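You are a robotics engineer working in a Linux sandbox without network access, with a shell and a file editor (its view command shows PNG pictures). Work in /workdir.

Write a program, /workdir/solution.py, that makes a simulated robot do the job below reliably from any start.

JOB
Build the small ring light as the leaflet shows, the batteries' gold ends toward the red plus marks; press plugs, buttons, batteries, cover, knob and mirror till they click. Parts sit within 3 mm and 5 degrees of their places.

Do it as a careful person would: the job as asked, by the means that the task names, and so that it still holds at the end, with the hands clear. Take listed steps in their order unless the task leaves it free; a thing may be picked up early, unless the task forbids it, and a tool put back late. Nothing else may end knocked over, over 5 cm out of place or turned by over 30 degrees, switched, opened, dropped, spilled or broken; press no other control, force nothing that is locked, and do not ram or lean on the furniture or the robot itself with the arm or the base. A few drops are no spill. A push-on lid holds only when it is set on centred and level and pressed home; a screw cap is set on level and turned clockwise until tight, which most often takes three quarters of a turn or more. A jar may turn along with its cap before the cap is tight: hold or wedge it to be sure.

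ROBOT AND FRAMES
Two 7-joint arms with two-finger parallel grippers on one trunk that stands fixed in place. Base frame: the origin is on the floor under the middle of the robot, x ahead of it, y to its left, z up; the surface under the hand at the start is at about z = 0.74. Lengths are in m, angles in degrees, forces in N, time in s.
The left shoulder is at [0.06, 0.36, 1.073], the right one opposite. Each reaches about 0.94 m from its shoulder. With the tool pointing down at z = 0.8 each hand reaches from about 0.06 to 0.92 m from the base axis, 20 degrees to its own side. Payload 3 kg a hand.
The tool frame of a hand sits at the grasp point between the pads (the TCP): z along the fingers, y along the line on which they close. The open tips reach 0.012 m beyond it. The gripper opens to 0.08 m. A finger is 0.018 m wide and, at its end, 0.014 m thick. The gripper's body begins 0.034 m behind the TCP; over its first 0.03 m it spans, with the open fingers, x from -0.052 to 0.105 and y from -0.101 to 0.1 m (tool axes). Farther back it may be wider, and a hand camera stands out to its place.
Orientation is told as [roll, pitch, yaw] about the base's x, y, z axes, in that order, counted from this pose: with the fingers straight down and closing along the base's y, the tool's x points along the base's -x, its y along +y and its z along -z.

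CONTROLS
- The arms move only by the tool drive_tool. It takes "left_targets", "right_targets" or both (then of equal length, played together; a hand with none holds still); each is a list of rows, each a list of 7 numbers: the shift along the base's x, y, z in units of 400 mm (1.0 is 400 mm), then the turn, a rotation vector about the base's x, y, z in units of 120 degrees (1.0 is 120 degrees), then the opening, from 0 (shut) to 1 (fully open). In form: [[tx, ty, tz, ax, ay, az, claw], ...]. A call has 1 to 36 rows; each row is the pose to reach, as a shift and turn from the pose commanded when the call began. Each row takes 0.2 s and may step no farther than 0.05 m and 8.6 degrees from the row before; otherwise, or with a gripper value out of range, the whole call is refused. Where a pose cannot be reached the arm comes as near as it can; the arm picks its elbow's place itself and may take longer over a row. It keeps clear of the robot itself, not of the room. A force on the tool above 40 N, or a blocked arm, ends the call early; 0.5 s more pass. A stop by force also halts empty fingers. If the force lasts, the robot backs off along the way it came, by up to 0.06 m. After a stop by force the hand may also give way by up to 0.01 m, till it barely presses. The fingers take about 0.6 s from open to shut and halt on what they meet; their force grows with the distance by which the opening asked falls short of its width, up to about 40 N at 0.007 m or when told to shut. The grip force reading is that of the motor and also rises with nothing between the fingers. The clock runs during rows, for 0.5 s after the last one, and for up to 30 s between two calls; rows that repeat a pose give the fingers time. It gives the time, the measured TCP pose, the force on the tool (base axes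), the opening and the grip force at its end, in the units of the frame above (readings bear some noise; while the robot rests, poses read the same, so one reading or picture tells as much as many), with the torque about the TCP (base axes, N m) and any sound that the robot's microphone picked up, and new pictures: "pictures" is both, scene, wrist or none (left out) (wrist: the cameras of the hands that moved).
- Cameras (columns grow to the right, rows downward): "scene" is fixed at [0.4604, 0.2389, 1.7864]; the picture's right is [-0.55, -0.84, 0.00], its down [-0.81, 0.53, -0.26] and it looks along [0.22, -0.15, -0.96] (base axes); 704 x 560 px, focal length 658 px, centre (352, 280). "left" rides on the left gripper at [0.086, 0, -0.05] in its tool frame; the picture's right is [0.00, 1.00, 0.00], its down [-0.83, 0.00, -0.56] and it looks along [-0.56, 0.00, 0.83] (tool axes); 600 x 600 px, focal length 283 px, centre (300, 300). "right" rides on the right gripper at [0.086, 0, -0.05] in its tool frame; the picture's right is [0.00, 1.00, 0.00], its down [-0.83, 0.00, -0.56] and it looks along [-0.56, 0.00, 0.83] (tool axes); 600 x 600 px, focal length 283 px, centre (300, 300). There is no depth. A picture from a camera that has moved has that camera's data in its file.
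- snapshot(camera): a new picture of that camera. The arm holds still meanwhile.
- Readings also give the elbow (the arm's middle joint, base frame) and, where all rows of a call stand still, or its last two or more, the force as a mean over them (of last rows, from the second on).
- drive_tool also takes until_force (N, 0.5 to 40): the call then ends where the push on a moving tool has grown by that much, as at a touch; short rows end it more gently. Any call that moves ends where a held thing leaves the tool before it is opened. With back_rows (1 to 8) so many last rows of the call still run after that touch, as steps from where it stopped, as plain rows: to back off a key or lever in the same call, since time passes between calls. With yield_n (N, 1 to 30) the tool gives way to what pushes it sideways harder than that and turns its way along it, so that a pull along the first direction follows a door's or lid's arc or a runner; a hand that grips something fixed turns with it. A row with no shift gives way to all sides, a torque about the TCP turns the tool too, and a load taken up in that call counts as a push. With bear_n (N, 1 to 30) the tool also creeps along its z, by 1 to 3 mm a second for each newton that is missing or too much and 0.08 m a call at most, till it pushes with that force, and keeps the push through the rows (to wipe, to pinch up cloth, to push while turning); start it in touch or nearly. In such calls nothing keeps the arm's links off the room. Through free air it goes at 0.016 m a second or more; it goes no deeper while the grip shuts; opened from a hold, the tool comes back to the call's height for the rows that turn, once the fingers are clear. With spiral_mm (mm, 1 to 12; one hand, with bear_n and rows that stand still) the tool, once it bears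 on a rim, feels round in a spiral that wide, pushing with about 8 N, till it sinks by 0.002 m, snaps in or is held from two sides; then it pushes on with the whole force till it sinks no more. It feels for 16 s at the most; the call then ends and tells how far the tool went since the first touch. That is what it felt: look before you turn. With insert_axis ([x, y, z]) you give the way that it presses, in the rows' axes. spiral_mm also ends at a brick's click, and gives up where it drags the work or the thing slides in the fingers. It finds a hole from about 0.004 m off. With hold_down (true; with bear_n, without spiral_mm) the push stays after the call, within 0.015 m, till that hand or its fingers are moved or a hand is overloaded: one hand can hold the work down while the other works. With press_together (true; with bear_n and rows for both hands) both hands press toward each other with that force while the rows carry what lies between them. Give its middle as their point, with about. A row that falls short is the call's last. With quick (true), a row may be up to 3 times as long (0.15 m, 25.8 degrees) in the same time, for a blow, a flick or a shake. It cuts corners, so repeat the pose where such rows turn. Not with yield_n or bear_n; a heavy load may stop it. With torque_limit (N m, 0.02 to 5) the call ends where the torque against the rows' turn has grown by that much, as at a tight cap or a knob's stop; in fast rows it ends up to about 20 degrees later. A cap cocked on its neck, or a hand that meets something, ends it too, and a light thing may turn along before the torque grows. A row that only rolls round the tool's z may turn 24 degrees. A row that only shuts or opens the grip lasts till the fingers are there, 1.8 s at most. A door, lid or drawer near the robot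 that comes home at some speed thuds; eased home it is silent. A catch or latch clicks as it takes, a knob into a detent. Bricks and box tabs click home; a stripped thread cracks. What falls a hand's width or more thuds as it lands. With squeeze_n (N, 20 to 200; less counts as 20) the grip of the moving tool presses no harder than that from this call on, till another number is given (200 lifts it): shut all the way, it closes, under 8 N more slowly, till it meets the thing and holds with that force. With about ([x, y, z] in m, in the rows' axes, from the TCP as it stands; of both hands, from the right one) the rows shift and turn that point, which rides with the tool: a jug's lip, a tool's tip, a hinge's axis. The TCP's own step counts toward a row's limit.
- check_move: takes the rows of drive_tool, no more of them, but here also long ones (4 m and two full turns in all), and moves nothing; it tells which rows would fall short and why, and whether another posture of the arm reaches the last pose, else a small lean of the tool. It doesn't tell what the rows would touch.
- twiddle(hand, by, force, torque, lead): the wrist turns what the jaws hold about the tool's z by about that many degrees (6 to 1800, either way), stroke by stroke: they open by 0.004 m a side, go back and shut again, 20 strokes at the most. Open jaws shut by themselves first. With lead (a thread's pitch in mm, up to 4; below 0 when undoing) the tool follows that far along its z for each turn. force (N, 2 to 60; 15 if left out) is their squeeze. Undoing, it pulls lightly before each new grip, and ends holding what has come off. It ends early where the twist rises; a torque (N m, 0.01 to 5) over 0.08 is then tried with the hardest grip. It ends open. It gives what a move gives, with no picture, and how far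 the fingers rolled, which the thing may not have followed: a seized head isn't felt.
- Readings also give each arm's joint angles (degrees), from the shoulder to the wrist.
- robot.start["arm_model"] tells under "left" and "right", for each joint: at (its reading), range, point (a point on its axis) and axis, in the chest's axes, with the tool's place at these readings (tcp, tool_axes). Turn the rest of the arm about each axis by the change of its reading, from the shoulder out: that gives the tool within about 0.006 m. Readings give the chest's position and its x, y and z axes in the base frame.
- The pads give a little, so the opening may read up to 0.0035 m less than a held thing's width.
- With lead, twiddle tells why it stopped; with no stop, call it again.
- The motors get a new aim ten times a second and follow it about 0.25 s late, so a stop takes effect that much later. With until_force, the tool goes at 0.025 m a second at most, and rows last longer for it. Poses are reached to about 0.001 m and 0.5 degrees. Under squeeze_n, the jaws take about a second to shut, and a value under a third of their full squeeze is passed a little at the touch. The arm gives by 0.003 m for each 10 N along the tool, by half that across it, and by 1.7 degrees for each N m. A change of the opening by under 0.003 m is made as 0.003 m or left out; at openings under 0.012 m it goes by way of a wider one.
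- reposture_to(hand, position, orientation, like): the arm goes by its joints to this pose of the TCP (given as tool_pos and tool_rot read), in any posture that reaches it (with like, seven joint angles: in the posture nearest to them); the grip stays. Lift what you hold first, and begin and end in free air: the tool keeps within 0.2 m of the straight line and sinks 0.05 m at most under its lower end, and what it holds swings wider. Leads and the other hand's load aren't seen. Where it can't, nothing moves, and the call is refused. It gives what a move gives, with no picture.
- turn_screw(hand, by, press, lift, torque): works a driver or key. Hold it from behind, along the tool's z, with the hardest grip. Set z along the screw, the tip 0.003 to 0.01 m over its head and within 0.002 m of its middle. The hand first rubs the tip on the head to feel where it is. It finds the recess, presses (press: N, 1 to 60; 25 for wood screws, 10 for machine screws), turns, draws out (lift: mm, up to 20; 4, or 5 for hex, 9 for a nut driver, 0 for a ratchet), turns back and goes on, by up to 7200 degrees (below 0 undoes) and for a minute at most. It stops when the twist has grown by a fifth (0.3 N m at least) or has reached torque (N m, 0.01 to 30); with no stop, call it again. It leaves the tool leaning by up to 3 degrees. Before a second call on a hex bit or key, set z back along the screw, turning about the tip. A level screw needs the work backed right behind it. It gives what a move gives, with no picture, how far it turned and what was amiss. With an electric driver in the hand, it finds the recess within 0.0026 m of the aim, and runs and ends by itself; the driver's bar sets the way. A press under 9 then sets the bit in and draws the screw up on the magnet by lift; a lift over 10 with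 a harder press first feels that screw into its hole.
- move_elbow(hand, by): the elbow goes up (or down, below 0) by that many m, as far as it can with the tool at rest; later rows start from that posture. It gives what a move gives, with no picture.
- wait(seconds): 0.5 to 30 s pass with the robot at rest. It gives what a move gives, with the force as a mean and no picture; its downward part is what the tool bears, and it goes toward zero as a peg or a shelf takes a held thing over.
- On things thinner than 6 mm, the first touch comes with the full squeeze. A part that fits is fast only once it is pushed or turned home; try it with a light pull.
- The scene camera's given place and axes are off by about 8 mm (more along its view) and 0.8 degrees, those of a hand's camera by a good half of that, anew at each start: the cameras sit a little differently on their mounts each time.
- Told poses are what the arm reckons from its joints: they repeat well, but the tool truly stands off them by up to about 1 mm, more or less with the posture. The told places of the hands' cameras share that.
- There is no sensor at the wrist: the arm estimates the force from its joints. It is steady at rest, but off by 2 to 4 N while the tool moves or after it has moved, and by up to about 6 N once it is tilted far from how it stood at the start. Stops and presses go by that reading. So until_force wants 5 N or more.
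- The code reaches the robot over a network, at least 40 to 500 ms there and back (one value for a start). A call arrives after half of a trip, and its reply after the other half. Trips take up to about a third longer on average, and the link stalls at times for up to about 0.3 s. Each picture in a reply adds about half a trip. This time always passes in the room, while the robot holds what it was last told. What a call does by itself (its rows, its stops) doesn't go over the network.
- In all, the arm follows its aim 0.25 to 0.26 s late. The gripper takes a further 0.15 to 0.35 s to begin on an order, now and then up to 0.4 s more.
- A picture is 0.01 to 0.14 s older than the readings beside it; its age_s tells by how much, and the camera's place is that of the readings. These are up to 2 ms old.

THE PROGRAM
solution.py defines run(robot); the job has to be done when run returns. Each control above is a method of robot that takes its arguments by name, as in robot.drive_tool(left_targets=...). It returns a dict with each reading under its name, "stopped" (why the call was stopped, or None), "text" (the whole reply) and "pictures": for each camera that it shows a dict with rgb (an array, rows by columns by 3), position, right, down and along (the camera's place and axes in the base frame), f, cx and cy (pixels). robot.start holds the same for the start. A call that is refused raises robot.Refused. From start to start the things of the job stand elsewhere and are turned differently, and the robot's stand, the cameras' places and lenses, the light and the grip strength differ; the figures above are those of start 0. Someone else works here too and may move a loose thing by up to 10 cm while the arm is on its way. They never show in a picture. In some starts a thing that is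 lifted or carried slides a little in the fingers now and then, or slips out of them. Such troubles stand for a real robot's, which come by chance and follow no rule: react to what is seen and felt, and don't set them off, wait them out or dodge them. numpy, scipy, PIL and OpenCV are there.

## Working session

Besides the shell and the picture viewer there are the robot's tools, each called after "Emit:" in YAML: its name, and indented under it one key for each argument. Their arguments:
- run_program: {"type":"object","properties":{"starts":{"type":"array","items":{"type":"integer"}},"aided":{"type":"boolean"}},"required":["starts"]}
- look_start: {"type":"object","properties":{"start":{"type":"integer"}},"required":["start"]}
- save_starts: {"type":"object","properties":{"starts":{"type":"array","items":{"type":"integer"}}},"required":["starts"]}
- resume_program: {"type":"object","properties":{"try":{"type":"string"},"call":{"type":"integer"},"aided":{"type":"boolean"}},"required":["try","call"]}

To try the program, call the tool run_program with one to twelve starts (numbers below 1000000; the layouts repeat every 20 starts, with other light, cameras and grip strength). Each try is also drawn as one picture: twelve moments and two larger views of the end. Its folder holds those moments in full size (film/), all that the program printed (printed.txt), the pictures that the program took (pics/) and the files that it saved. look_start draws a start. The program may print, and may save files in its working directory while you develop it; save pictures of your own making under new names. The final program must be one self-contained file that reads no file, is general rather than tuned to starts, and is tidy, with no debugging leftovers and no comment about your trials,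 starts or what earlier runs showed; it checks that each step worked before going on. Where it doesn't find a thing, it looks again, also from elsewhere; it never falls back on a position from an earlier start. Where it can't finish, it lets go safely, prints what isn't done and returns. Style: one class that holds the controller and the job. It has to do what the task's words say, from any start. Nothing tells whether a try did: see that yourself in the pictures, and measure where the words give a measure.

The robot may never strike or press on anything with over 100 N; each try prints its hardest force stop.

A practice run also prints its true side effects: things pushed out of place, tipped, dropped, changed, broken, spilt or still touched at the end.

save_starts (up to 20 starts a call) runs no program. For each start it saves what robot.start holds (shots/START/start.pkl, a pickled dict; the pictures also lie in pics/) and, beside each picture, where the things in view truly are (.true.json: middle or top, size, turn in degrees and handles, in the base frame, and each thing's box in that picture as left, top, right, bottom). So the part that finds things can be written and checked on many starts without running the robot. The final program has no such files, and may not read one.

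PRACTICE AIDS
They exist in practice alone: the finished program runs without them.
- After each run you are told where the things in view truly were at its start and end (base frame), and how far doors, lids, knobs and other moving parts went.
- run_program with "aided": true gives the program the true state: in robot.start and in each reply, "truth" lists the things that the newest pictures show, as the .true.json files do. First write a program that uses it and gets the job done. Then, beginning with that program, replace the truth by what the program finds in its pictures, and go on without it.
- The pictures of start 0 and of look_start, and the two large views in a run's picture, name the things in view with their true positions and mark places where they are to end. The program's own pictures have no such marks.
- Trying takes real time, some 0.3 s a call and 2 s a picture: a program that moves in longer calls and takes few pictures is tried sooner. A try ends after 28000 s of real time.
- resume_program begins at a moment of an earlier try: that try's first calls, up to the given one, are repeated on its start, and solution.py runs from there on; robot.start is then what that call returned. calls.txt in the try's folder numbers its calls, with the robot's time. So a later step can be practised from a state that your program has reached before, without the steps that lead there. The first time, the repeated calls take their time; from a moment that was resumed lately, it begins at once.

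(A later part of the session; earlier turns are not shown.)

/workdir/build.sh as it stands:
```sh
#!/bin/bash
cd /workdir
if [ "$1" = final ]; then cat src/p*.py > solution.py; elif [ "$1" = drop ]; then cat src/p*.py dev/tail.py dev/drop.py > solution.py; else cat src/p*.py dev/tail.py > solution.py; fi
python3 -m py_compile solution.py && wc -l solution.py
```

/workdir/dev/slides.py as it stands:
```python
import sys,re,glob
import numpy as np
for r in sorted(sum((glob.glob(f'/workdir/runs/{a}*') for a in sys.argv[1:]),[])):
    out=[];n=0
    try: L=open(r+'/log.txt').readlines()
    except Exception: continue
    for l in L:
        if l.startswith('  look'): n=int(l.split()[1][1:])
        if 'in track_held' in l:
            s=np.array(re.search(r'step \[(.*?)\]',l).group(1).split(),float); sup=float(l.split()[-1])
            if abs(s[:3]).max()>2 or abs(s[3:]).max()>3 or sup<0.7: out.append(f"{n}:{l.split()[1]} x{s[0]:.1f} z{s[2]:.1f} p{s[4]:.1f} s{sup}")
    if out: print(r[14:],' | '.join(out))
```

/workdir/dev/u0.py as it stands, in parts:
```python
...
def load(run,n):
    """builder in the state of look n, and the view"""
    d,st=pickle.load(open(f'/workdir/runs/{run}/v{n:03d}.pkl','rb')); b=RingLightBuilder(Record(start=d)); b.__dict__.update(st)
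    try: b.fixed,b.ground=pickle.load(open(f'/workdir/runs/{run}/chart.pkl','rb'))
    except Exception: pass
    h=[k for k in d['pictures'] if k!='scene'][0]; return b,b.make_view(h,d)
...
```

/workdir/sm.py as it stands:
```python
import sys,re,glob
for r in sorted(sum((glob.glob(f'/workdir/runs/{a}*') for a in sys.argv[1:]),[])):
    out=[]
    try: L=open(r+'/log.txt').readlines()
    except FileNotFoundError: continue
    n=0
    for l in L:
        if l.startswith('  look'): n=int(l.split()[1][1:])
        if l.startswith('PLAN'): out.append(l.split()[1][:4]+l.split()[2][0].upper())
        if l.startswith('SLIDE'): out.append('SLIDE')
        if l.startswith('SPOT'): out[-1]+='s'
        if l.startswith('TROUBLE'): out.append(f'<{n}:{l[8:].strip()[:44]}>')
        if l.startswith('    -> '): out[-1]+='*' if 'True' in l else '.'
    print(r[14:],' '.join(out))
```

View /workdir/tmp/v.png

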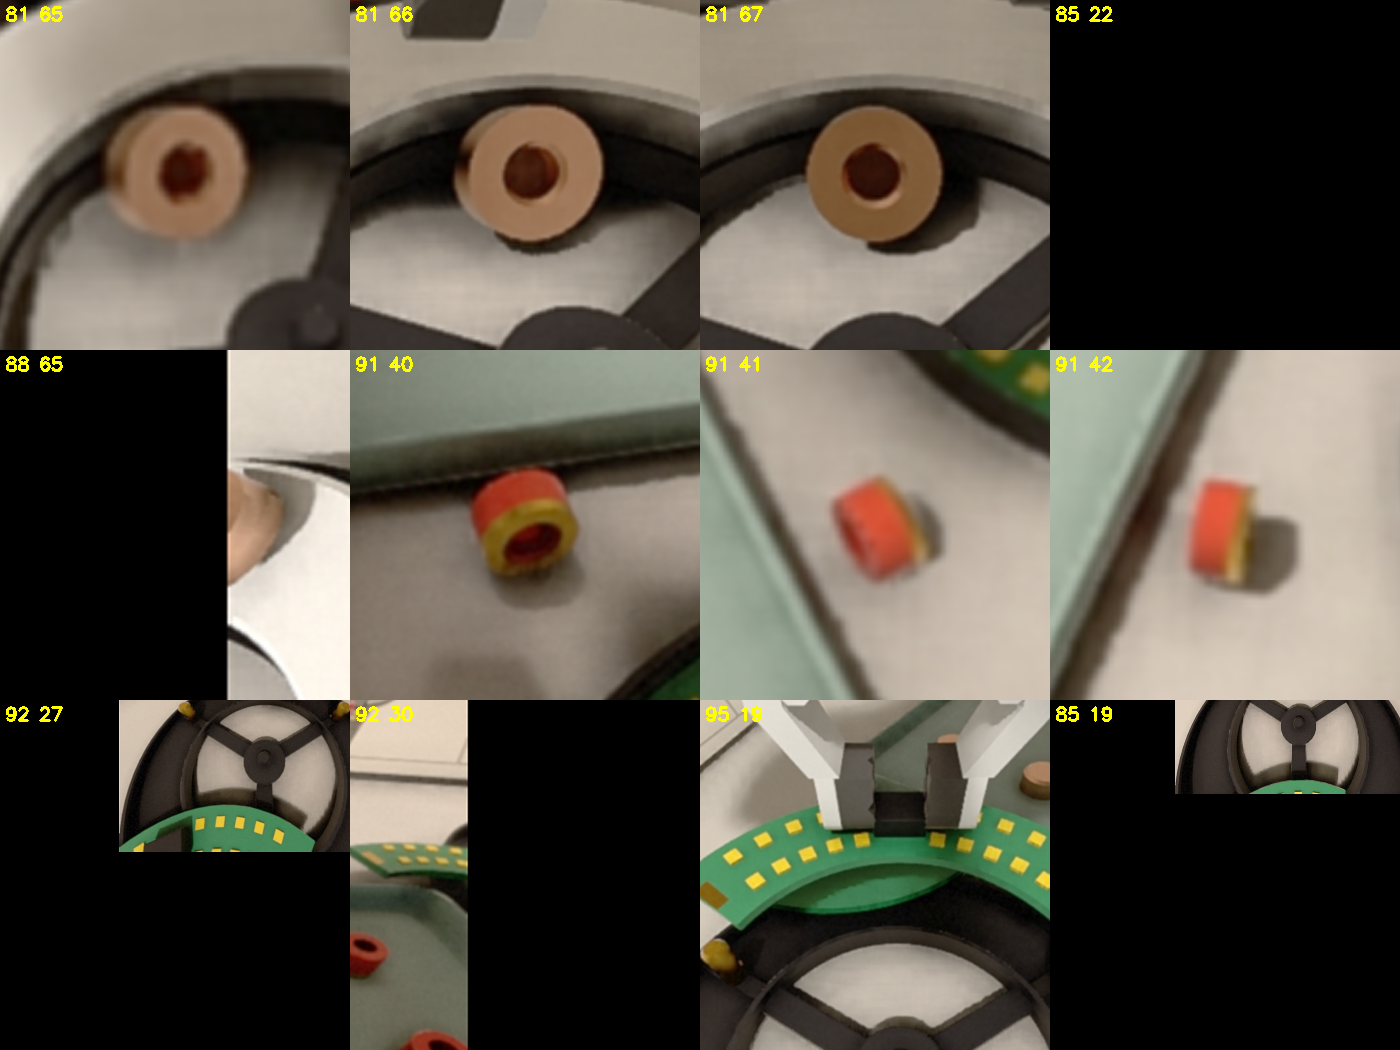

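```bash
cd /workdir; ./build.sh
```

```text
1210 solution.py
```

Emit:
run_program:
  starts: [101,105,108,111,112,115,121,125,128,131,132,135]

```text
start 101: the program ran to its end; ended at 842 s after 636 calls; force stops 0; side effects: none; picture: runs/019_start101/film.png
truly, at the start (base frame, m): ring light housing middle [0.608, 0.068, 0.753], turned 101.0 degrees; curved lamp board middle [0.655, 0.392, 0.757], turned -93.0 degrees; curved diffuser middle [0.694, -0.246, 0.75], turned -77.0 degrees; curved lamp board middle [0.597, 0.395, 0.757], turned -93.0 degrees; curved diffuser middle [0.638, -0.259, 0.75], turned -77.0 degrees; curved lamp board middle [0.539, 0.397, 0.757], turned -93.0 degrees; curved diffuser middle [0.581, -0.271, 0.75], turned -77.0 degrees; link plug middle [0.651, 0.262, 0.748], turned -93.0 degrees; lock button middle [0.668, -0.119, 0.749], turned -77.0 degrees; link plug middle [0.599, 0.264, 0.748], turned -93.0 degrees; lock button middle [0.614, -0.131, 0.749], turned -77.0 degrees; link plug middle [0.547, 0.267, 0.748], turned -93.0 degrees; lock button middle [0.56, -0.143, 0.749], turned -77.0 degrees; blue battery middle [0.465, 0.434, 0.755], turned -93.0 degrees; blue battery middle [0.461, 0.349, 0.755], turned -93.0 degrees; battery cover middle [0.523, -0.318, 0.749], turned -77.0 degrees
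truly, at the end (base frame, m): ring light housing middle [0.602, 0.067, 0.753], turned 102.0 degrees; curved diffuser middle [0.609, 0.068, 0.754], turned -79.0 degrees; curved lamp board middle [0.52, 0.098, 0.75], turned 42.0 degrees; curved diffuser middle [0.539, 0.006, 0.754], turned 162.0 degrees; curved diffuser middle [0.52, 0.097, 0.754], turned 42.0 degrees; lock button middle [0.6, 0.008, 0.766], turned -50.0 degrees; link plug middle [0.6, 0.008, 0.752], turned -124.0 degrees; lock button middle [0.577, 0.12, 0.766], turned -50.0 degrees; lock button middle [0.491, 0.044, 0.766], turned -66.0 degrees; blue battery middle [0.675, 0.082, 0.757], turned 102.0 degrees; blue battery middle [0.657, 0.078, 0.757], turned 102.0 degrees; battery cover middle [0.666, 0.08, 0.764], turned -78.0 degrees; dimmer knob middle [0.709, 0.089, 0.757], turned -66.0 degrees; small round mirror middle [0.556, 0.058, 0.757], turned -50.0 degrees; left ring light part tray middle [0.561, 0.354, 0.746], turned -93.0 degrees; right ring light part tray middle [0.594, -0.225, 0.746], turned -77.0 degrees
T: the knob does not go into its seat
The ring light is built.

start 105: the program ran to its end; ended at 692 s after 528 calls; force stops 0; side effects: none; picture: runs/019_start105/film.png
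truly, at the start (base frame, m): ring light housing middle [0.534, 0.06, 0.753], turned -85.0 degrees; curved lamp board middle [0.604, 0.36, 0.757], turned -88.0 degrees; curved diffuser middle [0.609, -0.343, 0.75], turned -96.0 degrees; curved lamp board middle [0.546, 0.358, 0.757], turned -88.0 degrees; curved diffuser middle [0.551, -0.337, 0.75], turned -96.0 degrees; curved lamp board middle [0.488, 0.356, 0.757], turned -88.0 degrees; curved diffuser middle [0.494, -0.33, 0.75], turned -96.0 degrees; link plug middle [0.611, 0.23, 0.748], turned -88.0 degrees; lock button middle [0.625, -0.214, 0.749], turned -96.0 degrees; link plug middle [0.559, 0.228, 0.748], turned -88.0 degrees; lock button middle [0.57, -0.208, 0.749], turned -96.0 degrees; link plug middle [0.507, 0.226, 0.748], turned -88.0 degrees; lock button middle [0.515, -0.202, 0.749], turned -96.0 degrees; blue battery middle [0.411, 0.386, 0.755], turned -88.0 degrees; blue battery middle [0.414, 0.301, 0.755], turned -88.0 degrees; battery cover middle [0.423, -0.356, 0.749], turned -96.0 degrees
truly, at the end (base frame, m): ring light housing middle [0.532, 0.061, 0.753], turned -85.0 degrees; curved diffuser middle [0.602, 0.114, 0.754], turned -25.0 degrees; curved diffuser middle [0.524, 0.061, 0.754], turned 95.0 degrees; curved diffuser middle [0.61, 0.021, 0.754], turned -145.0 degrees; link plug middle [0.54, 0.119, 0.752], turned -124.0 degrees; lock button middle [0.54, 0.119, 0.766], turned -76.0 degrees; link plug middle [0.644, 0.071, 0.752], turned -65.0 degrees; lock button middle [0.644, 0.071, 0.766], turned -106.0 degrees; link plug middle [0.551, 0.005, 0.753], turned 174.0 degrees; lock button middle [0.551, 0.005, 0.766], turned -76.0 degrees; blue battery middle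 [0.458, 0.054, 0.757], turned -85.0 degrees; battery cover middle [0.467, 0.055, 0.764], turned -85.0 degrees; dimmer knob middle [0.423, 0.051, 0.757], turned -68.0 degrees; small round mirror middle [0.578, 0.065, 0.757], turned -76.0 degrees; left ring light part tray middle [0.515, 0.315, 0.746], turned -88.0 degrees; right ring light part tray middle [0.521, -0.291, 0.746], turned -96.0 degrees
The ring light is built.

start 108: the program ran to its end; ended at 703 s after 524 calls; force stops 0; side effects: none; picture: runs/019_start108/film.png
truly, at the start (base frame, m): ring light housing middle [0.548, 0.043, 0.753], turned -94.0 degrees; curved lamp board middle [0.605, 0.358, 0.757], turned -88.0 degrees; curved diffuser middle [0.621, -0.281, 0.75], turned -96.0 degrees; curved lamp board middle [0.547, 0.356, 0.757], turned -88.0 degrees; curved diffuser middle [0.563, -0.275, 0.75], turned -96.0 degrees; curved lamp board middle [0.489, 0.354, 0.757], turned -88.0 degrees; curved diffuser middle [0.506, -0.269, 0.75], turned -96.0 degrees; link plug middle [0.611, 0.228, 0.748], turned -88.0 degrees; lock button middle [0.636, -0.152, 0.749], turned -96.0 degrees; link plug middle [0.559, 0.226, 0.748], turned -88.0 degrees; lock button middle [0.581, -0.146, 0.749], turned -96.0 degrees; link plug middle [0.507, 0.224, 0.748], turned -88.0 degrees; lock button middle [0.527, -0.141, 0.749], turned -96.0 degrees; blue battery middle [0.411, 0.384, 0.755], turned -88.0 degrees; blue battery middle [0.414, 0.299, 0.755], turned -88.0 degrees; battery cover middle [0.435, -0.295, 0.749], turned -96.0 degrees
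truly, at the end (base frame, m): ring light housing middle [0.542, 0.042, 0.753], turned -93.0 degrees; curved diffuser middle [0.618, 0.084, 0.754], turned -33.0 degrees; curved lamp board middle [0.533, 0.043, 0.75], turned 87.0 degrees; curved diffuser middle [0.535, 0.042, 0.754], turned 87.0 degrees; curved diffuser middle [0.613, -0.009, 0.754], turned -154.0 degrees; link plug middle [0.552, -0.016, 0.752], turned 166.0 degrees; lock button middle [0.559, 0.098, 0.766], turned -54.0 degrees; link plug middle [0.654, 0.036, 0.752], turned -75.0 degrees; lock button middle [0.654, 0.036, 0.766], turned -85.0 degrees; lock button middle [0.552, -0.016, 0.766], turned -98.0 degrees; blue battery middle [0.468, 0.046, 0.757], turned -93.0 degrees; battery cover middle [0.477, 0.046, 0.764], turned -93.0 degrees; dimmer knob middle [0.433, 0.048, 0.757], turned -76.0 degrees; small round mirror middle [0.588, 0.039, 0.757], turned -99.0 degrees; left ring light part tray middle [0.513, 0.313, 0.746], turned -88.0 degrees; right ring light part tray middle [0.533, -0.23, 0.746], turned -96.0 degrees
The ring light is built.

start 111: the program ran to its end; ended at 675 s after 522 calls; force stops 0; side effects: none; picture: runs/019_start111/film.png
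truly, at the start (base frame, m): ring light housing middle [0.525, -0.019, 0.753], turned -79.0 degrees; curved lamp board middle [0.628, 0.291, 0.757], turned -94.0 degrees; curved diffuser middle [0.637, -0.348, 0.75], turned -93.0 degrees; curved lamp board middle [0.57, 0.295, 0.757], turned -94.0 degrees; curved diffuser middle [0.579, -0.345, 0.75], turned -93.0 degrees; curved lamp board middle [0.512, 0.299, 0.757], turned -94.0 degrees; curved diffuser middle [0.521, -0.342, 0.75], turned -93.0 degrees; link plug middle [0.62, 0.161, 0.748], turned -94.0 degrees; lock button middle [0.645, -0.218, 0.749], turned -93.0 degrees; link plug middle [0.568, 0.165, 0.748], turned -94.0 degrees; lock button middle [0.59, -0.216, 0.749], turned -93.0 degrees; link plug middle [0.516, 0.168, 0.748], turned -94.0 degrees; lock button middle [0.535, -0.213, 0.749], turned -93.0 degrees; blue battery middle [0.438, 0.337, 0.755], turned -94.0 degrees; blue battery middle [0.432, 0.252, 0.755], turned -94.0 degrees; battery cover middle [0.452, -0.372, 0.749], turned -93.0 degrees
truly, at the end (base frame, m): ring light housing middle [0.519, -0.019, 0.753], turned -79.0 degrees; curved diffuser middle [0.512, -0.021, 0.754], turned 101.0 degrees; curved diffuser middle [0.583, 0.04, 0.754], turned -19.0 degrees; curved diffuser middle [0.601, -0.051, 0.754], turned -140.0 degrees; link plug middle [0.522, 0.039, 0.753], turned -127.0 degrees; lock button middle [0.522, 0.039, 0.766], turned -67.0 degrees; link plug middle [0.63, 0.001, 0.753], turned -67.0 degrees; lock button middle [0.63, 0.001, 0.766], turned -68.0 degrees; link plug middle [0.543, -0.073, 0.752], turned -174.0 degrees; lock button middle [0.543, -0.073, 0.766], turned -67.0 degrees; battery cover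 middle [0.455, -0.031, 0.764], turned -79.0 degrees; dimmer knob middle [0.412, -0.039, 0.757], turned -52.0 degrees; small round mirror middle [0.565, -0.011, 0.757], turned -67.0 degrees; right ring light part tray middle [0.546, -0.301, 0.746], turned -93.0 degrees; left ring light part tray middle [0.532, 0.255, 0.746], turned -94.0 degrees
The ring light is built.

start 112: the program ran to its end; ended at 719 s after 540 calls; force stops 0; side effects: none; picture: runs/019_start112/film.png
truly, at the start (base frame, m): ring light housing middle [0.523, 0.06, 0.753], turned -90.0 degrees; curved lamp board middle [0.609, 0.359, 0.757], turned -92.0 degrees; curved diffuser middle [0.639, -0.233, 0.75], turned -77.0 degrees; curved lamp board middle [0.552, 0.361, 0.757], turned -92.0 degrees; curved diffuser middle [0.583, -0.246, 0.75], turned -77.0 degrees; curved lamp board middle [0.494, 0.363, 0.757], turned -92.0 degrees; curved diffuser middle [0.526, -0.258, 0.75], turned -77.0 degrees; link plug middle [0.607, 0.229, 0.748], turned -92.0 degrees; lock button middle [0.613, -0.106, 0.749], turned -77.0 degrees; link plug middle [0.555, 0.231, 0.748], turned -92.0 degrees; lock button middle [0.559, -0.118, 0.749], turned -77.0 degrees; link plug middle [0.503, 0.233, 0.748], turned -92.0 degrees; lock button middle [0.505, -0.13, 0.749], turned -77.0 degrees; blue battery middle [0.419, 0.399, 0.755], turned -92.0 degrees; blue battery middle [0.416, 0.314, 0.755], turned -92.0 degrees; battery cover middle [0.468, -0.305, 0.749], turned -77.0 degrees
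truly, at the end (base frame, m): ring light housing middle [0.519, 0.059, 0.753], turned -89.0 degrees; curved diffuser middle [0.592, 0.106, 0.754], turned -29.0 degrees; curved diffuser middle [0.512, 0.059, 0.754], turned 91.0 degrees; curved diffuser middle [0.593, 0.013, 0.754], turned -150.0 degrees; link plug middle [0.533, 0.002, 0.752], turned 165.0 degrees; lock button middle [0.532, 0.116, 0.766], turned -61.0 degrees; link plug middle [0.631, 0.061, 0.752], turned -54.0 degrees; lock button middle [0.533, 0.002, 0.766], turned -76.0 degrees; link plug middle [0.532, 0.116, 0.753], turned -124.0 degrees; lock button middle [0.631, 0.061, 0.766], turned -76.0 degrees; blue battery middle [0.444, 0.058, 0.757], turned -90.0 degrees; battery cover middle [0.453, 0.058, 0.764], turned -89.0 degrees; dimmer knob middle [0.409, 0.057, 0.757], turned -76.0 degrees; small round mirror middle [0.565, 0.059, 0.757], turned -107.0 degrees; left ring light part tray middle [0.516, 0.321, 0.746], turned -92.0 degrees; right ring light part tray middle [0.539, -0.212, 0.746], turned -77.0 degrees
T: the right hand did not arrive: stopped in row 2 (right hand): the forc
T: the right hand did not arrive: stopped in row 2 (right hand): the forc
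T: the cover was not where it had been
The ring light is built.

start 115: the program ran to its end; ended at 803 s after 528 calls; force stops 0; side effects: none; picture: runs/019_start115/film.png
truly, at the start (base frame, m): ring light housing middle [0.584, 0.001, 0.753], turned -89.0 degrees; curved lamp board middle [0.674, 0.367, 0.757], turned -82.0 degrees; curved diffuser middle [0.684, -0.302, 0.75], turned -93.0 degrees; curved lamp board middle [0.617, 0.359, 0.757], turned -82.0 degrees; curved diffuser middle [0.626, -0.299, 0.75], turned -93.0 degrees; curved lamp board middle [0.559, 0.351, 0.757], turned -82.0 degrees; curved diffuser middle [0.569, -0.296, 0.75], turned -93.0 degrees; link plug middle [0.693, 0.238, 0.748], turned -82.0 degrees; lock button middle [0.693, -0.172, 0.749], turned -93.0 degrees; link plug middle [0.641, 0.231, 0.748], turned -82.0 degrees; lock button middle [0.638, -0.169, 0.749], turned -93.0 degrees; link plug middle [0.59, 0.224, 0.748], turned -82.0 degrees; lock button middle [0.583, -0.166, 0.749], turned -93.0 degrees; blue battery middle [0.479, 0.374, 0.755], turned -82.0 degrees; blue battery middle [0.49, 0.29, 0.755], turned -82.0 degrees; battery cover middle [0.5, -0.325, 0.749], turned -93.0 degrees
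truly, at the end (base frame, m): ring light housing middle [0.58, 0.0, 0.753], turned -89.0 degrees; curved diffuser middle [0.573, 0.0, 0.754], turned 91.0 degrees; curved lamp board middle [0.654, -0.045, 0.75], turned -149.0 degrees; curved diffuser middle [0.653, 0.049, 0.754], turned -29.0 degrees; curved diffuser middle [0.654, -0.046, 0.754], turned -149.0 degrees; link plug middle [0.594, -0.057, 0.752], turned 174.0 degrees; lock button middle [0.593, 0.057, 0.766], turned -76.0 degrees; link plug middle [0.692, 0.002, 0.752], turned -66.0 degrees; lock button middle [0.692, 0.002, 0.766], turned -77.0 degrees; link plug middle [0.593, 0.057, 0.752], turned -127.0 degrees; lock button middle [0.594, -0.057, 0.766], turned -76.0 degrees; blue battery middle [0.505, -0.001, 0.757], turned -89.0 degrees; battery cover middle [0.514, -0.001, 0.764], turned -89.0 degrees; dimmer knob middle [0.47, -0.002, 0.757], turned -66.0 degrees; small round mirror middle [0.626, 0.001, 0.757], turned -76.0 degrees; left ring light part tray middle [0.587, 0.313, 0.746], turned -83.0 degrees
The ring light is built.

start 121: the program ran to its end; ended at 677 s after 544 calls; force stops 0; side effects: none; picture: runs/019_start121/film.png
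truly, at the start (base frame, m): ring light housing middle [0.608, 0.068, 0.753], turned 101.0 degrees; curved lamp board middle [0.655, 0.392, 0.757], turned -93.0 degrees; curved diffuser middle [0.694, -0.246, 0.75], turned -77.0 degrees; curved lamp board middle [0.597, 0.395, 0.757], turned -93.0 degrees; curved diffuser middle [0.638, -0.259, 0.75], turned -77.0 degrees; curved lamp board middle [0.539, 0.398, 0.757], turned -93.0 degrees; curved diffuser middle [0.581, -0.271, 0.75], turned -77.0 degrees; link plug middle [0.651, 0.262, 0.748], turned -93.0 degrees; lock button middle [0.668, -0.119, 0.749], turned -77.0 degrees; link plug middle [0.599, 0.265, 0.748], turned -93.0 degrees; lock button middle [0.614, -0.131, 0.749], turned -77.0 degrees; link plug middle [0.547, 0.267, 0.748], turned -93.0 degrees; lock button middle [0.561, -0.143, 0.749], turned -77.0 degrees; blue battery middle [0.465, 0.434, 0.755], turned -93.0 degrees; blue battery middle [0.461, 0.349, 0.755], turned -93.0 degrees; battery cover middle [0.523, -0.318, 0.749], turned -77.0 degrees
truly, at the end (base frame, m): ring light housing middle [0.6, 0.069, 0.753], turned 103.0 degrees; curved diffuser middle [0.607, 0.071, 0.754], turned -77.0 degrees; curved diffuser middle [0.538, 0.008, 0.754], turned 163.0 degrees; curved diffuser middle [0.518, 0.099, 0.754], turned 43.0 degrees; lock button middle [0.49, 0.044, 0.766], turned -49.0 degrees; link plug middle [0.599, 0.011, 0.752], turned -124.0 degrees; lock button middle [0.574, 0.122, 0.766], turned -50.0 degrees; lock button middle [0.599, 0.011, 0.766], turned -64.0 degrees; blue battery middle [0.672, 0.086, 0.757], turned 103.0 degrees; blue battery middle [0.655, 0.082, 0.757], turned 102.0 degrees; battery cover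 middle [0.664, 0.084, 0.764], turned -77.0 degrees; dimmer knob middle [0.707, 0.094, 0.757], turned -66.0 degrees; small round mirror middle [0.555, 0.059, 0.757], turned -37.0 degrees; left ring light part tray middle [0.56, 0.355, 0.746], turned -93.0 degrees; right ring light part tray middle [0.594, -0.225, 0.746], turned -77.0 degrees
T: the mirror was not where it had been
The ring light is built.

start 125: the program ran to its end; ended at 694 s after 526 calls; force stops 0; side effects: none; picture: runs/019_start125/film.png
truly, at the start (base frame, m): ring light housing middle [0.534, 0.06, 0.753], turned -85.0 degrees; curved lamp board middle [0.604, 0.36, 0.757], turned -88.0 degrees; curved diffuser middle [0.609, -0.343, 0.75], turned -96.0 degrees; curved lamp board middle [0.546, 0.358, 0.757], turned -88.0 degrees; curved diffuser middle [0.551, -0.336, 0.75], turned -96.0 degrees; curved lamp board middle [0.488, 0.356, 0.757], turned -88.0 degrees; curved diffuser middle [0.494, -0.33, 0.75], turned -96.0 degrees; link plug middle [0.611, 0.23, 0.748], turned -88.0 degrees; lock button middle [0.625, -0.214, 0.749], turned -96.0 degrees; link plug middle [0.559, 0.228, 0.748], turned -88.0 degrees; lock button middle [0.57, -0.208, 0.749], turned -96.0 degrees; link plug middle [0.507, 0.227, 0.748], turned -88.0 degrees; lock button middle [0.515, -0.202, 0.749], turned -96.0 degrees; blue battery middle [0.411, 0.386, 0.755], turned -88.0 degrees; blue battery middle [0.414, 0.301, 0.755], turned -88.0 degrees; battery cover middle [0.423, -0.356, 0.749], turned -96.0 degrees
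truly, at the end (base frame, m): ring light housing middle [0.53, 0.057, 0.753], turned -86.0 degrees; curved diffuser middle [0.523, 0.056, 0.754], turned 94.0 degrees; curved lamp board middle [0.6, 0.108, 0.75], turned -26.0 degrees; curved diffuser middle [0.6, 0.11, 0.754], turned -25.0 degrees; curved diffuser middle [0.607, 0.015, 0.754], turned -146.0 degrees; link plug middle [0.642, 0.065, 0.752], turned -68.0 degrees; lock button middle [0.548, 0.001, 0.766], turned -77.0 degrees; link plug middle [0.539, 0.115, 0.752], turned -127.0 degrees; lock button middle [0.539, 0.115, 0.766], turned -76.0 degrees; link plug middle [0.548, 0.001, 0.752], turned 173.0 degrees; lock button middle [0.642, 0.065, 0.766], turned -107.0 degrees; blue battery middle [0.456, 0.051, 0.757], turned -86.0 degrees; battery cover middle [0.465, 0.052, 0.764], turned -86.0 degrees; dimmer knob middle [0.421, 0.048, 0.757], turned -68.0 degrees; small round mirror middle [0.577, 0.06, 0.757], turned -76.0 degrees; left ring light part tray middle [0.514, 0.315, 0.746], turned -88.0 degrees
The ring light is built.

start 128: the program ran to its end; ended at 1021 s after 576 calls; force stops 0; side effects: none; picture: runs/019_start128/film.png
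truly, at the start (base frame, m): ring light housing middle [0.548, 0.043, 0.753], turned -94.0 degrees; curved lamp board middle [0.605, 0.358, 0.757], turned -88.0 degrees; curved diffuser middle [0.621, -0.281, 0.75], turned -96.0 degrees; curved lamp board middle [0.547, 0.356, 0.757], turned -88.0 degrees; curved diffuser middle [0.563, -0.275, 0.75], turned -96.0 degrees; curved lamp board middle [0.489, 0.354, 0.757], turned -88.0 degrees; curved diffuser middle [0.505, -0.269, 0.75], turned -96.0 degrees; link plug middle [0.611, 0.228, 0.748], turned -88.0 degrees; lock button middle [0.636, -0.152, 0.749], turned -96.0 degrees; link plug middle [0.559, 0.226, 0.748], turned -88.0 degrees; lock button middle [0.581, -0.147, 0.749], turned -96.0 degrees; link plug middle [0.507, 0.224, 0.748], turned -88.0 degrees; lock button middle [0.527, -0.141, 0.749], turned -96.0 degrees; blue battery middle [0.412, 0.384, 0.755], turned -88.0 degrees; blue battery middle [0.414, 0.299, 0.755], turned -88.0 degrees; battery cover middle [0.435, -0.295, 0.749], turned -96.0 degrees
truly, at the end (base frame, m): ring light housing middle [0.543, 0.044, 0.753], turned -94.0 degrees; curved diffuser middle [0.619, 0.086, 0.754], turned -34.0 degrees; curved diffuser middle [0.536, 0.045, 0.754], turned 87.0 degrees; curved diffuser middle [0.613, -0.007, 0.754], turned -154.0 degrees; link plug middle [0.553, -0.013, 0.753], turned 167.0 degrees; lock button middle [0.553, -0.013, 0.766], turned -85.0 degrees; link plug middle [0.655, 0.037, 0.753], turned -75.0 degrees; lock button middle [0.56, 0.101, 0.766], turned -54.0 degrees; lock button middle [0.655, 0.037, 0.766], turned -100.0 degrees; blue battery middle [0.468, 0.049, 0.757], turned -94.0 degrees; battery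 cover middle [0.477, 0.049, 0.764], turned -94.0 degrees; dimmer knob middle [0.433, 0.051, 0.757], turned -77.0 degrees; small round mirror middle [0.589, 0.042, 0.757], turned -100.0 degrees; left ring light part tray middle [0.513, 0.312, 0.746], turned -88.0 degrees; right ring light part tray middle [0.532, -0.23, 0.746], turned -96.0 degrees
T: the right hand did not arrive: stopped in row 5 (right hand): the held
The ring light is built.

start 131: the program ran to its end; ended at 874 s after 537 calls; force stops 0; side effects: none; picture: runs/019_start131/film.png
truly, at the start (base frame, m): ring light housing middle [0.525, -0.019, 0.753], turned -79.0 degrees; curved lamp board middle [0.628, 0.291, 0.757], turned -94.0 degrees; curved diffuser middle [0.637, -0.348, 0.75], turned -93.0 degrees; curved lamp board middle [0.57, 0.295, 0.757], turned -94.0 degrees; curved diffuser middle [0.579, -0.345, 0.75], turned -93.0 degrees; curved lamp board middle [0.512, 0.299, 0.757], turned -94.0 degrees; curved diffuser middle [0.521, -0.342, 0.75], turned -93.0 degrees; link plug middle [0.62, 0.161, 0.748], turned -94.0 degrees; lock button middle [0.645, -0.218, 0.749], turned -93.0 degrees; link plug middle [0.568, 0.165, 0.748], turned -94.0 degrees; lock button middle [0.59, -0.216, 0.749], turned -93.0 degrees; link plug middle [0.516, 0.168, 0.748], turned -94.0 degrees; lock button middle [0.535, -0.213, 0.749], turned -93.0 degrees; blue battery middle [0.438, 0.337, 0.755], turned -94.0 degrees; blue battery middle [0.432, 0.252, 0.755], turned -94.0 degrees; battery cover middle [0.452, -0.372, 0.749], turned -93.0 degrees
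truly, at the end (base frame, m): ring light housing middle [0.519, -0.022, 0.753], turned -79.0 degrees; curved diffuser middle [0.582, 0.038, 0.754], turned -19.0 degrees; curved diffuser middle [0.511, -0.023, 0.754], turned 101.0 degrees; curved diffuser middle [0.6, -0.053, 0.754], turned -139.0 degrees; link plug middle [0.543, -0.075, 0.752], turned 173.0 degrees; lock button middle [0.543, -0.075, 0.766], turned -66.0 degrees; lock button middle [0.629, 0.0, 0.766], turned -67.0 degrees; link plug middle [0.629, 0.0, 0.752], turned -54.0 degrees; lock button middle [0.521, 0.037, 0.766], turned -53.0 degrees; blue battery middle [0.445, -0.036, 0.757], turned -79.0 degrees; battery cover middle [0.454, -0.034, 0.764], turned -79.0 degrees; dimmer knob middle [0.411, -0.043, 0.757], turned -53.0 degrees; small round mirror middle [0.564, -0.013, 0.757], turned -67.0 degrees; right ring light part tray middle [0.546, -0.301, 0.746], turned -93.0 degrees; left ring light part tray middle [0.531, 0.255, 0.746], turned -94.0 degrees
T: the fingers closed to 0.0 mm instead of 24.8 mm
T: the diffuser was not where it had been
The ring light is built.

start 132: the program ran to its end; ended at 840 s after 528 calls; force stops 0; side effects: none; picture: runs/019_start132/film.png
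truly, at the start (base frame, m): ring light housing middle [0.523, 0.06, 0.753], turned -90.0 degrees; curved lamp board middle [0.609, 0.359, 0.757], turned -92.0 degrees; curved diffuser middle [0.639, -0.233, 0.75], turned -77.0 degrees; curved lamp board middle [0.552, 0.361, 0.757], turned -92.0 degrees; curved diffuser middle [0.583, -0.246, 0.75], turned -77.0 degrees; curved lamp board middle [0.494, 0.363, 0.757], turned -92.0 degrees; curved diffuser middle [0.526, -0.258, 0.75], turned -77.0 degrees; link plug middle [0.607, 0.229, 0.748], turned -92.0 degrees; lock button middle [0.613, -0.106, 0.749], turned -77.0 degrees; link plug middle [0.555, 0.231, 0.748], turned -92.0 degrees; lock button middle [0.559, -0.118, 0.749], turned -77.0 degrees; link plug middle [0.503, 0.233, 0.748], turned -92.0 degrees; lock button middle [0.505, -0.13, 0.749], turned -77.0 degrees; blue battery middle [0.419, 0.399, 0.755], turned -92.0 degrees; blue battery middle [0.416, 0.314, 0.755], turned -92.0 degrees; battery cover middle [0.468, -0.305, 0.749], turned -77.0 degrees
truly, at the end (base frame, m): ring light housing middle [0.516, 0.059, 0.753], turned -90.0 degrees; curved diffuser middle [0.591, 0.012, 0.754], turned -150.0 degrees; curved diffuser middle [0.59, 0.105, 0.754], turned -30.0 degrees; curved diffuser middle [0.509, 0.059, 0.754], turned 90.0 degrees; lock button middle [0.53, 0.116, 0.766], turned -62.0 degrees; link plug middle [0.53, 0.002, 0.753], turned 166.0 degrees; lock button middle [0.53, 0.002, 0.766], turned -77.0 degrees; link plug middle [0.629, 0.059, 0.753], turned -75.0 degrees; lock button middle [0.629, 0.059, 0.766], turned -77.0 degrees; blue battery middle [0.442, 0.059, 0.757], turned -90.0 degrees; battery cover middle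 [0.451, 0.059, 0.764], turned -90.0 degrees; dimmer knob middle [0.407, 0.058, 0.757], turned -77.0 degrees; small round mirror middle [0.563, 0.059, 0.757], turned -76.0 degrees; left ring light part tray middle [0.515, 0.321, 0.746], turned -92.0 degrees; right ring light part tray middle [0.539, -0.212, 0.746], turned -77.0 degrees
T: the plug was not where it had been
The ring light is built.

start 135: the program ran to its end; ended at 865 s after 530 calls; force stops 0; side effects: none; picture: runs/019_start135/film.png
truly, at the start (base frame, m): ring light housing middle [0.584, 0.001, 0.753], turned -89.0 degrees; curved lamp board middle [0.674, 0.367, 0.757], turned -82.0 degrees; curved diffuser middle [0.685, -0.301, 0.75], turned -93.0 degrees; curved lamp board middle [0.616, 0.359, 0.757], turned -82.0 degrees; curved diffuser middle [0.627, -0.298, 0.75], turned -93.0 degrees; curved lamp board middle [0.559, 0.352, 0.757], turned -82.0 degrees; curved diffuser middle [0.569, -0.296, 0.75], turned -93.0 degrees; link plug middle [0.693, 0.238, 0.748], turned -82.0 degrees; lock button middle [0.693, -0.172, 0.749], turned -93.0 degrees; link plug middle [0.641, 0.231, 0.748], turned -82.0 degrees; lock button middle [0.638, -0.169, 0.749], turned -93.0 degrees; link plug middle [0.59, 0.225, 0.748], turned -82.0 degrees; lock button middle [0.583, -0.166, 0.749], turned -93.0 degrees; blue battery middle [0.479, 0.374, 0.755], turned -82.0 degrees; blue battery middle [0.49, 0.29, 0.755], turned -82.0 degrees; battery cover middle [0.5, -0.325, 0.749], turned -93.0 degrees
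truly, at the end (base frame, m): ring light housing middle [0.58, -0.002, 0.753], turned -90.0 degrees; curved lamp board middle [0.654, -0.049, 0.75], turned -150.0 degrees; curved diffuser middle [0.654, 0.045, 0.754], turned -30.0 degrees; curved diffuser middle [0.572, -0.002, 0.754], turned 90.0 degrees; curved diffuser middle [0.654, -0.048, 0.754], turned -150.0 degrees; link plug middle [0.594, -0.059, 0.752], turned 172.0 degrees; lock button middle [0.594, 0.055, 0.766], turned -75.0 degrees; lock button middle [0.693, -0.002, 0.766], turned -78.0 degrees; link plug middle [0.693, -0.002, 0.752], turned -67.0 degrees; lock button middle [0.594, -0.059, 0.766], turned -78.0 degrees; blue battery middle [0.506, -0.002, 0.757], turned -90.0 degrees; battery cover middle [0.515, -0.002, 0.764], turned -90.0 degrees; dimmer knob middle [0.471, -0.002, 0.757], turned -67.0 degrees; small round mirror middle [0.627, -0.002, 0.757], turned -78.0 degrees; left ring light part tray middle [0.587, 0.313, 0.746], turned -82.0 degrees; right ring light part tray middle [0.594, -0.255, 0.746], turned -93.0 degrees
The ring light is built.
```

```bash
cd /workdir; python3 sm.py 019; python3 dev/slides.py 019; for s in 128 112; do n=$(grep -n "^TROUBLE" runs/019_start$s/log.txt | head -1 | cut -d: -f1); sed -n "$((n-5)),$((n+12))p" runs/019_start$s/log.txt | sed 's/ q=.*//' | cut -c1-150; echo; done; n=$(grep -n "^TROUBLE" runs/019_start101/log.txt | head -1 | cut -d: -f1);  sed -n "$((n-19)),$((n+18))p" runs/019_start101/log.txt | grep -v "^    ->" | sed 's/ q=.*//' | awk '{ if (length($0)>150) print substr($0,1,50) " ..." substr($0,length($0)-70); else print}'
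```

```text
019_start101 boarL. boarL. boarL. plugL* plugL* plugL* diffR. diffR. diffR...... buttR* buttR* buttR* battL* battL.* mirrR* knobL....... <68:the knob does not go into its seat advance>p>...* coveR*
019_start105 boarL. boarL. boarL. plugL* plugL* plugL* diffR. diffR. diffR. buttR* buttR* buttR* battL* battL.* mirrR* knobL* coveR*
019_start108 boarL. boarL. boarL. plugL* plugL* plugL* diffR. diffR. diffR. buttR* buttR* buttR* battL* battL.* mirrR* knobL* coveR*
019_start111 boarL. boarL. boarL. plugL* plugL* plugL* diffR. diffR. diffR. buttR* buttR* buttR* battL* battL.* mirrR* knobL* coveR*
019_start112 boarL. boarL. boarL. plugL* plugL* plugL* diffR. diffR. diffR. buttR* buttR* buttL* battL* battL.* mirrR <64:the right hand did not arrive: stopped in ro> mirrR <66:the right hand did not arrive: stopped in ro> mirrR* knobL* coveR <74:the cover was not where it had been advance>> coveR*
019_start115 boarL. boarL. boarL. plugL* plugL* plugL* diffR. diffR. diffR. buttR* buttR* buttR* battL* battL..* mirrR* knobL* coveR*
019_start121 boarL. boarL. boarL. plugL* plugL* plugL* diffR. diffR. diffR. buttR* buttR* buttR* battL* battL.* mirrR <64:the mirror was not where it had been advance> mirrR* knobL* coveR..*
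019_start125 boarL. boarL. boarL. plugL* plugL* plugL* diffR. diffR. diffR. buttR* buttR* buttR* battL* battL.* mirrR* knobL* coveR*
019_start128 boarL. boarL. boarLs. boarR. plugL* plugL* plugL* diffR. diffR. diffR. buttR* buttR* buttR* battL* battL.* mirrR* knobL...* coveR <74:the right hand did not arrive: stopped in ro> coveR*
019_start131 boarL. boarL. boarL. plugL* plugL* plugL* diffR. diffR. diffR <45:the fingers closed to 0.0 mm instead of 24.8> diffR <47:the diffuser was not where it had been advan> diffR. buttR* buttR* buttR* battL* battL.* mirrR* knobL* coveR*
019_start132 boarL. boarL. boarL. plugL* plugL <31:the plug was not where it had been advance>p> plugL* plugL* diffR. diffR. diffR. buttR* buttR* buttL* battL* battL.* mirrR* knobL* coveR*
019_start135 boarL. boarL. boarL. plugL* plugL* plugL* diffR. diffR. diffR. buttR* buttR* buttR* battL* battL.* mirrR* knobL* coveR*
019_start101 46:diffuser x-0.7 z-0.2 p0.0 s0.67
019_start112 25:board x0.4 z-0.2 p-4.0 s0.89 | 59:battery x0.1 z-2.4 p0.3 s0.92
019_start121 46:diffuser x-0.4 z-0.2 p0.5 s0.69
019_start125 68:knob x-0.3 z0.1 p-0.1 s0.61
019_start128 25:board x3.9 z-6.2 p-29.0 s0.87 | 50:diffuser x-0.1 z-4.2 p-0.7 s0.89
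019_start131 60:button x-0.6 z-3.1 p-0.1 s1.0 | 63:battery x-0.3 z-3.1 p0.1 s0.97 | 72:knob x-0.1 z0.1 p-0.1 s0.67
019_start132 70:knob x0.1 z0.1 p-0.1 s0.65
019_start135 32:plug x-2.0 z-0.4 p0.1 s0.84
    park left swivel 18 -> 12
  look v073 right [423.7 -341.1 802.4 y-5.7 s0.5] t=955.8 from pick
  look v074 right [437.0 -296.8 802.2 y-5.8 s0.3] t=959.1 from pick
    refit cover in track_part [435.0 -296.4 743.8 y173.8 s0.0] step [ 1.9  -0.04  0.35 -0.   -0.   -0.13] sup 0.96
    grasp off [-0.26 -0.2   0.59] gap 63.4 F [-1.8 -0.1  1.9] grip 28.9
TROUBLE the right hand did not arrive: stopped in row 5 (right hand): the held thing left the tool; the commanded pose is now the measured one advance
  look v075 right [417.2 -147.5 909.9 y30.5 s0.3] t=974.8 from look_at
    find cover [452.3 -179.1 743.3 y174.9 s0.0] 1.40
PLAN cover right cost 1.3 at [452.3 -179.1 758.1 y-5.1 s0.0] makeshift False cpu 0.0
  look v076 right [439.9 -224.2 802.6 y-5.2 s0.2] t=979.0 from pick
  look v077 right [451.9 -178.8 802.2 y-5.2 s0.2] t=982.2 from pick
    refit cover in track_part [449.5 -179.4 743.9 y174.6 s0.0] step [ 2.73  0.6   0.53 -0.   -0.   -0.25] sup 0.98
    grasp off [ 0.18 -0.17 -0.47] gap 63.4 F [-2.2 -0.4 -0.1] grip 29.4
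  look v078 right [479.6 48.5 801.9 y-3.7 s0.3] t=993.9 from place
    refit cover in track_held [479.8 48.5 787.3 y-3.8 s0.3] step [ 0.2  -0.05  0.19 -0.03  0.01 -0.12] sup 0.90
    refit housing in track_housing [590.7 40.0 739.9 y-4.0 s0.0] step [-0.73 -1.69 -0.17 -0.   -0.   -0.5 ] sup 0.87
    lower [478.8 47.9 773.6 y-3.9 s0.0] 11.3(-0.2,-0.2)F-1 10.4(-0.5,-0.4)F0 7.5(0.8,-0.1)F-0 4.7(0.3,0.4)F1 3.0(0.0,-0.3)F0 1.9(-0.1,0.2)F0 1.2(0.1,0
    -> (True, np.float64(-0.2611819768020496)) gap 63.4

    park left swivel 5 -> 11
  look v063 right [413.4 -154.6 802.1 y29.9 s0.3] t=584.0 from pick
  look v064 right [444.2 -193.6 802.1 y29.9 s0.3] t=586.1 from pick
    refit mirror in track_part [444.3 -192.8 743.3 y0.0 s0.0] step [-0.19  0.26 -0.34  0.   -0.    0.  ] sup 0.78
    grasp off [ 0.1  -0.05  7.02] gap 57.7 F [ 0.7 -1.3  3.6] grip 0.0
TROUBLE the right hand did not arrive: stopped in row 2 (right hand): the force on the tool changed by as much as was asked; the commanded pose now li
PLAN mirror right cost 1.0 at [444.3 -192.8 758.5 y0.0 s0.0] makeshift False cpu 0.1
  look v065 right [435.9 -237.4 801.7 y0.1 s0.3] t=594.8 from pick
  look v066 right [443.9 -192.9 801.6 y0.1 s0.3] t=597.0 from pick
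    refit mirror in track_part [444.1 -192.8 743.6 y0.0 s0.0] step [-0.24 -0.06  0.32 -0.    0.   -0.  ] sup 0.84
    grasp off [0.35 0.11 6.7 ] gap 58.0 F [ 1.3 -1.8  4. ] grip 0.2
TROUBLE the right hand did not arrive: stopped in row 2 (right hand): the force on the tool changed by as much as was asked; the commanded pose now li
PLAN mirror right cost 1.1 at [444.1 -192.8 758.8 y60.0 s0.0] makeshift False cpu 0.1
  look v067 right [396.7 -170.2 801.1 y60.1 s0.4] t=604.7 from pick
  look v068 right [444.4 -192.7 801.3 y60.1 s0.4] t=606.9 from pick
    refit mirror in track_part [444.5 -192.8 743.5 y0.0 s0.0] step [ 0.42  0.04 -0.07 -0.    0.   -0.  ] sup 0.83
    grasp off [-0.18 -0.33 -0.94] gap 48.8 F [ 1.4 -1.   0.8] grip 25.1
  look v069 right [567.8 60.5 801.1 y30.7 s0.3] t=615.9 from place

    refit knob in track_part [476.8 270.3 743.5 y0.0 s0.0] step [ 1.29 -0.22 -0.15 -0.   -0.    0.  ] sup 0.91
    grasp off [ 0.62 -0.01  0.63] gap 19.9 F [-0.9  1.   1.6] grip 30.5
  look v068 left [713.0 89.7 802.7 y11.3 s0.5] t=684.7 from place
    refit knob in track_held [712.0 89.6 785.5 y11.3 s0.5] step [-1.06  0.03 -0.16 -0.01 -0.05  0.  ] sup 0.98
    refit housing in track_housing [560.3 58.1 740.4 y-168.4 s0.0] step [ 0.49 -1.34  0.34  0.   -0.    0.2 ] sup 0.62
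    lower [714.1 89.7 767.6 y11.6 s0.1] 21.4(1.1,0 ...0.5,-0.3)F5 8.6(0.6,-0.3)F6/-2,-1 8.6(0.5,-0.3)F8/-0,0 8.5(-0.2,-0.2)F1
    lower [715.1 90.3 767.6 y11.6 s0.1] 13.8(-0.1,-0.5)F-0 11.5(-0.6,0.0)F-0 8.4(-0.1,-0.2)F1 8.4(0.4,-0.4)F6 8.4(0.4,-0.4)F7/-1,1 8.4(0.3,0.1)F1
    lower [714.1 90.8 767.6 y11.6 s0.1] 13.1(0.1,-0.2)F0 11.8(-0.2,0.1)F1 8.5(-0.3,0.2)F0 8.5(0.2,-0.0)F6 8.4(0.7,-0.1)F8/-2,1 8.6(0.1,0.8)F0
    lower [713.2 90.3 767.6 y11.6 s0.1] 13.6(-0.4,0.3)F1 11.1(0.1,-0.2)F1 8.4(0.4,-0.4)F1 7.6(-0.2,-0.3)F5 7.3(0.0,-0.7)F7/-2,0 7.2(-0.7,0.0)F0
    lower [713.2 89.2 767.6 y11.6 s0.1] 11.9(0.1,0.3)F-1 10.9(0.4,-0.7)F0 8.1(0.1,0.3)F1 7.4(0.1,0.5)F5 7.3(0.0,0.5)F8/-2,2 7.3(-0.1,0.4)F1
    lower [714.1 88.6 767.6 y11.6 s0.1] 12.4(-0.8,-0.1)F-1 10.4(0.8,-0.7)F0 8.3(0.2,0.2)F3 8.2(0.2,0.2)F5 8.2(0.4,0.1)F9/-2,1 8.3(0.3,0.1)F1
    lower [715.1 89.2 767.6 y11.6 s0.1] 13.1(1.1,-0.4)F-1 12.0(0.4,0.4)F-1 8.3(-0.9,-0.3)F-1 8.5(0.6,-0.1)F4 8.5(0.5,-0.1)F5 8.3(-1.0,0.4)F-2
TROUBLE the knob does not go into its seat advance>place
  look v069 left [713.9 89.5 802.3 y11.3 s0.3] t=734.2 from place
    refit knob in track_held [712.9 89.4 785.0 y11.3 s0.4] step [ 0.09  0.02 -0.14 -0.    0.12  0.  ] sup 1.00
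    refit housing in track_housing [561.0 57.9 740.2 y-168.3 s0.0] step [ 0.67 -0.19  0.16  0.    0.    0.1 ] sup 0.65
    lower [714.6 89.8 767.5 y11.7 s0.1] 21.4(-0.7, ...F0 8.4(0.1,-0.3)F3 8.4(0.5,-0.4)F6 8.4(0.5,-0.4)F7/-2,2 8.2(-0.3,0.6)F0
    lower [715.5 91.3 767.5 y11.7 s0.1] 13.7(0.8,0.4)F-1 11.3(-0.5,0.5)F-1 8.3(-0.3,-0.4)F-1 8.3(0.1,-0.5)F4 8.3(0.2,-0.5)F7/-2,1 8.4(-0.4,0.4)F-1
    lower [713.7 91.3 767.5 y11.7 s0.1] 12.8(0.1,-0.2)F-1 11.2(-0.4,0.5)F-1 8.5(-0.2,0.4)F-0 8.3(-0.0,0.3)F5 8.3(0.1,0.3)F7/-3,2 8.3(0.1,0.3)F0
    lower [712.8 89.8 767.5 y11.7 s0.1] 13.9(0.2,0 ... -0.3(-0.3,-0.3)F15/-4,2*snap -0.3(-0.3,-0.3)F16/-5,2 -0.6(-1.6,0.5)F-0
  look v070 left [521.1 82.0 909.4 y-30.9 s0.3] t=779.1 from look_at
  look v071 left [515.9 46.5 910.1 y13.9 s0.4] t=782.6 from look_at
  look v072 left [558.1 67.1 849.6 y-76.1 s0.3] t=787.4 from look_at
  look v073 left [507.6 357.6 979.7 y-0.5 s0.5] t=791.9 from look_at
  look v074 left [518.1 109.3 979.8 y-28.5 s0.4] t=795.5 from look_at
    park left swivel 4 -> 11
  look v075 right [510.8 -244.2 979.0 y14.5 s0.2] t=801.2 from look_at
```

```bash
cd /workdir; cp -r src old/src_a; grep -l arm_model dev/*.py; python3 -c "
import pickle,numpy as np
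s=pickle.load(open('shots/0/start.pkl','rb')); m=s['arm_model']
for h in m:
    print(h, {k:v for k,v in m[h].items() if k!='joints'} if isinstance(m[h],dict) else m[h])
    for j in m[h]['joints']: print(j)
" | cut -c1-260; grep -h "blocked" runs/*/log.txt | cut -c1-220 | head -4; grep -l "blocked" runs/*/log.txt; grep -n -B3 "blocked" runs/01[123]*/log.txt | grep -o "q=.*" | head
```

```text
left {'at': [6.07, -14.2, 6.41, 143.83, 2.04, 50.29, 11.02], 'range': [[-164.0, 164.0], [-99.0, 99.0], [-164.0, 164.0], [6.0, 174.0], [-164.0, 164.0], [-33.0, 179.0], [-209.0, 119.0]], 'point': [[0.06, 0.36, 0.0], [0.06, 0.36, 0.0], [-0.0171, 0.3682, 0.3063], 
TROUBLE the right hand did not arrive: stopped in row 13 (right hand): the arm was blocked; the commanded pose is now the measured one advance>pick>travel>park>sweep>move>move
TROUBLE the right hand did not arrive: stopped in row 2 (right hand): the arm was blocked (forearm on something outside); the commanded pose is now the measured one advance>pick>travel>park>sweep>move>move
TROUBLE the right hand did not arrive: stopped in row 10 (right hand): the arm was blocked; the commanded pose is now the measured one <lambda>>park>sweep>move>move
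TROUBLE the right hand did not arrive: stopped in row 8 (right hand): the arm was blocked (forearm on something outside); the commanded pose is now the measured one advance>survey>travel>park>sweep>move>move
runs/012_start3/log.txt
runs/012_start6/log.txtTraceback (most recent call last):
  File "<string>", line 6, in <module>
    for j in m[h]['joints']: print(j)
             ~~~~^^^^^^^^^^
KeyError: 'joints'
```

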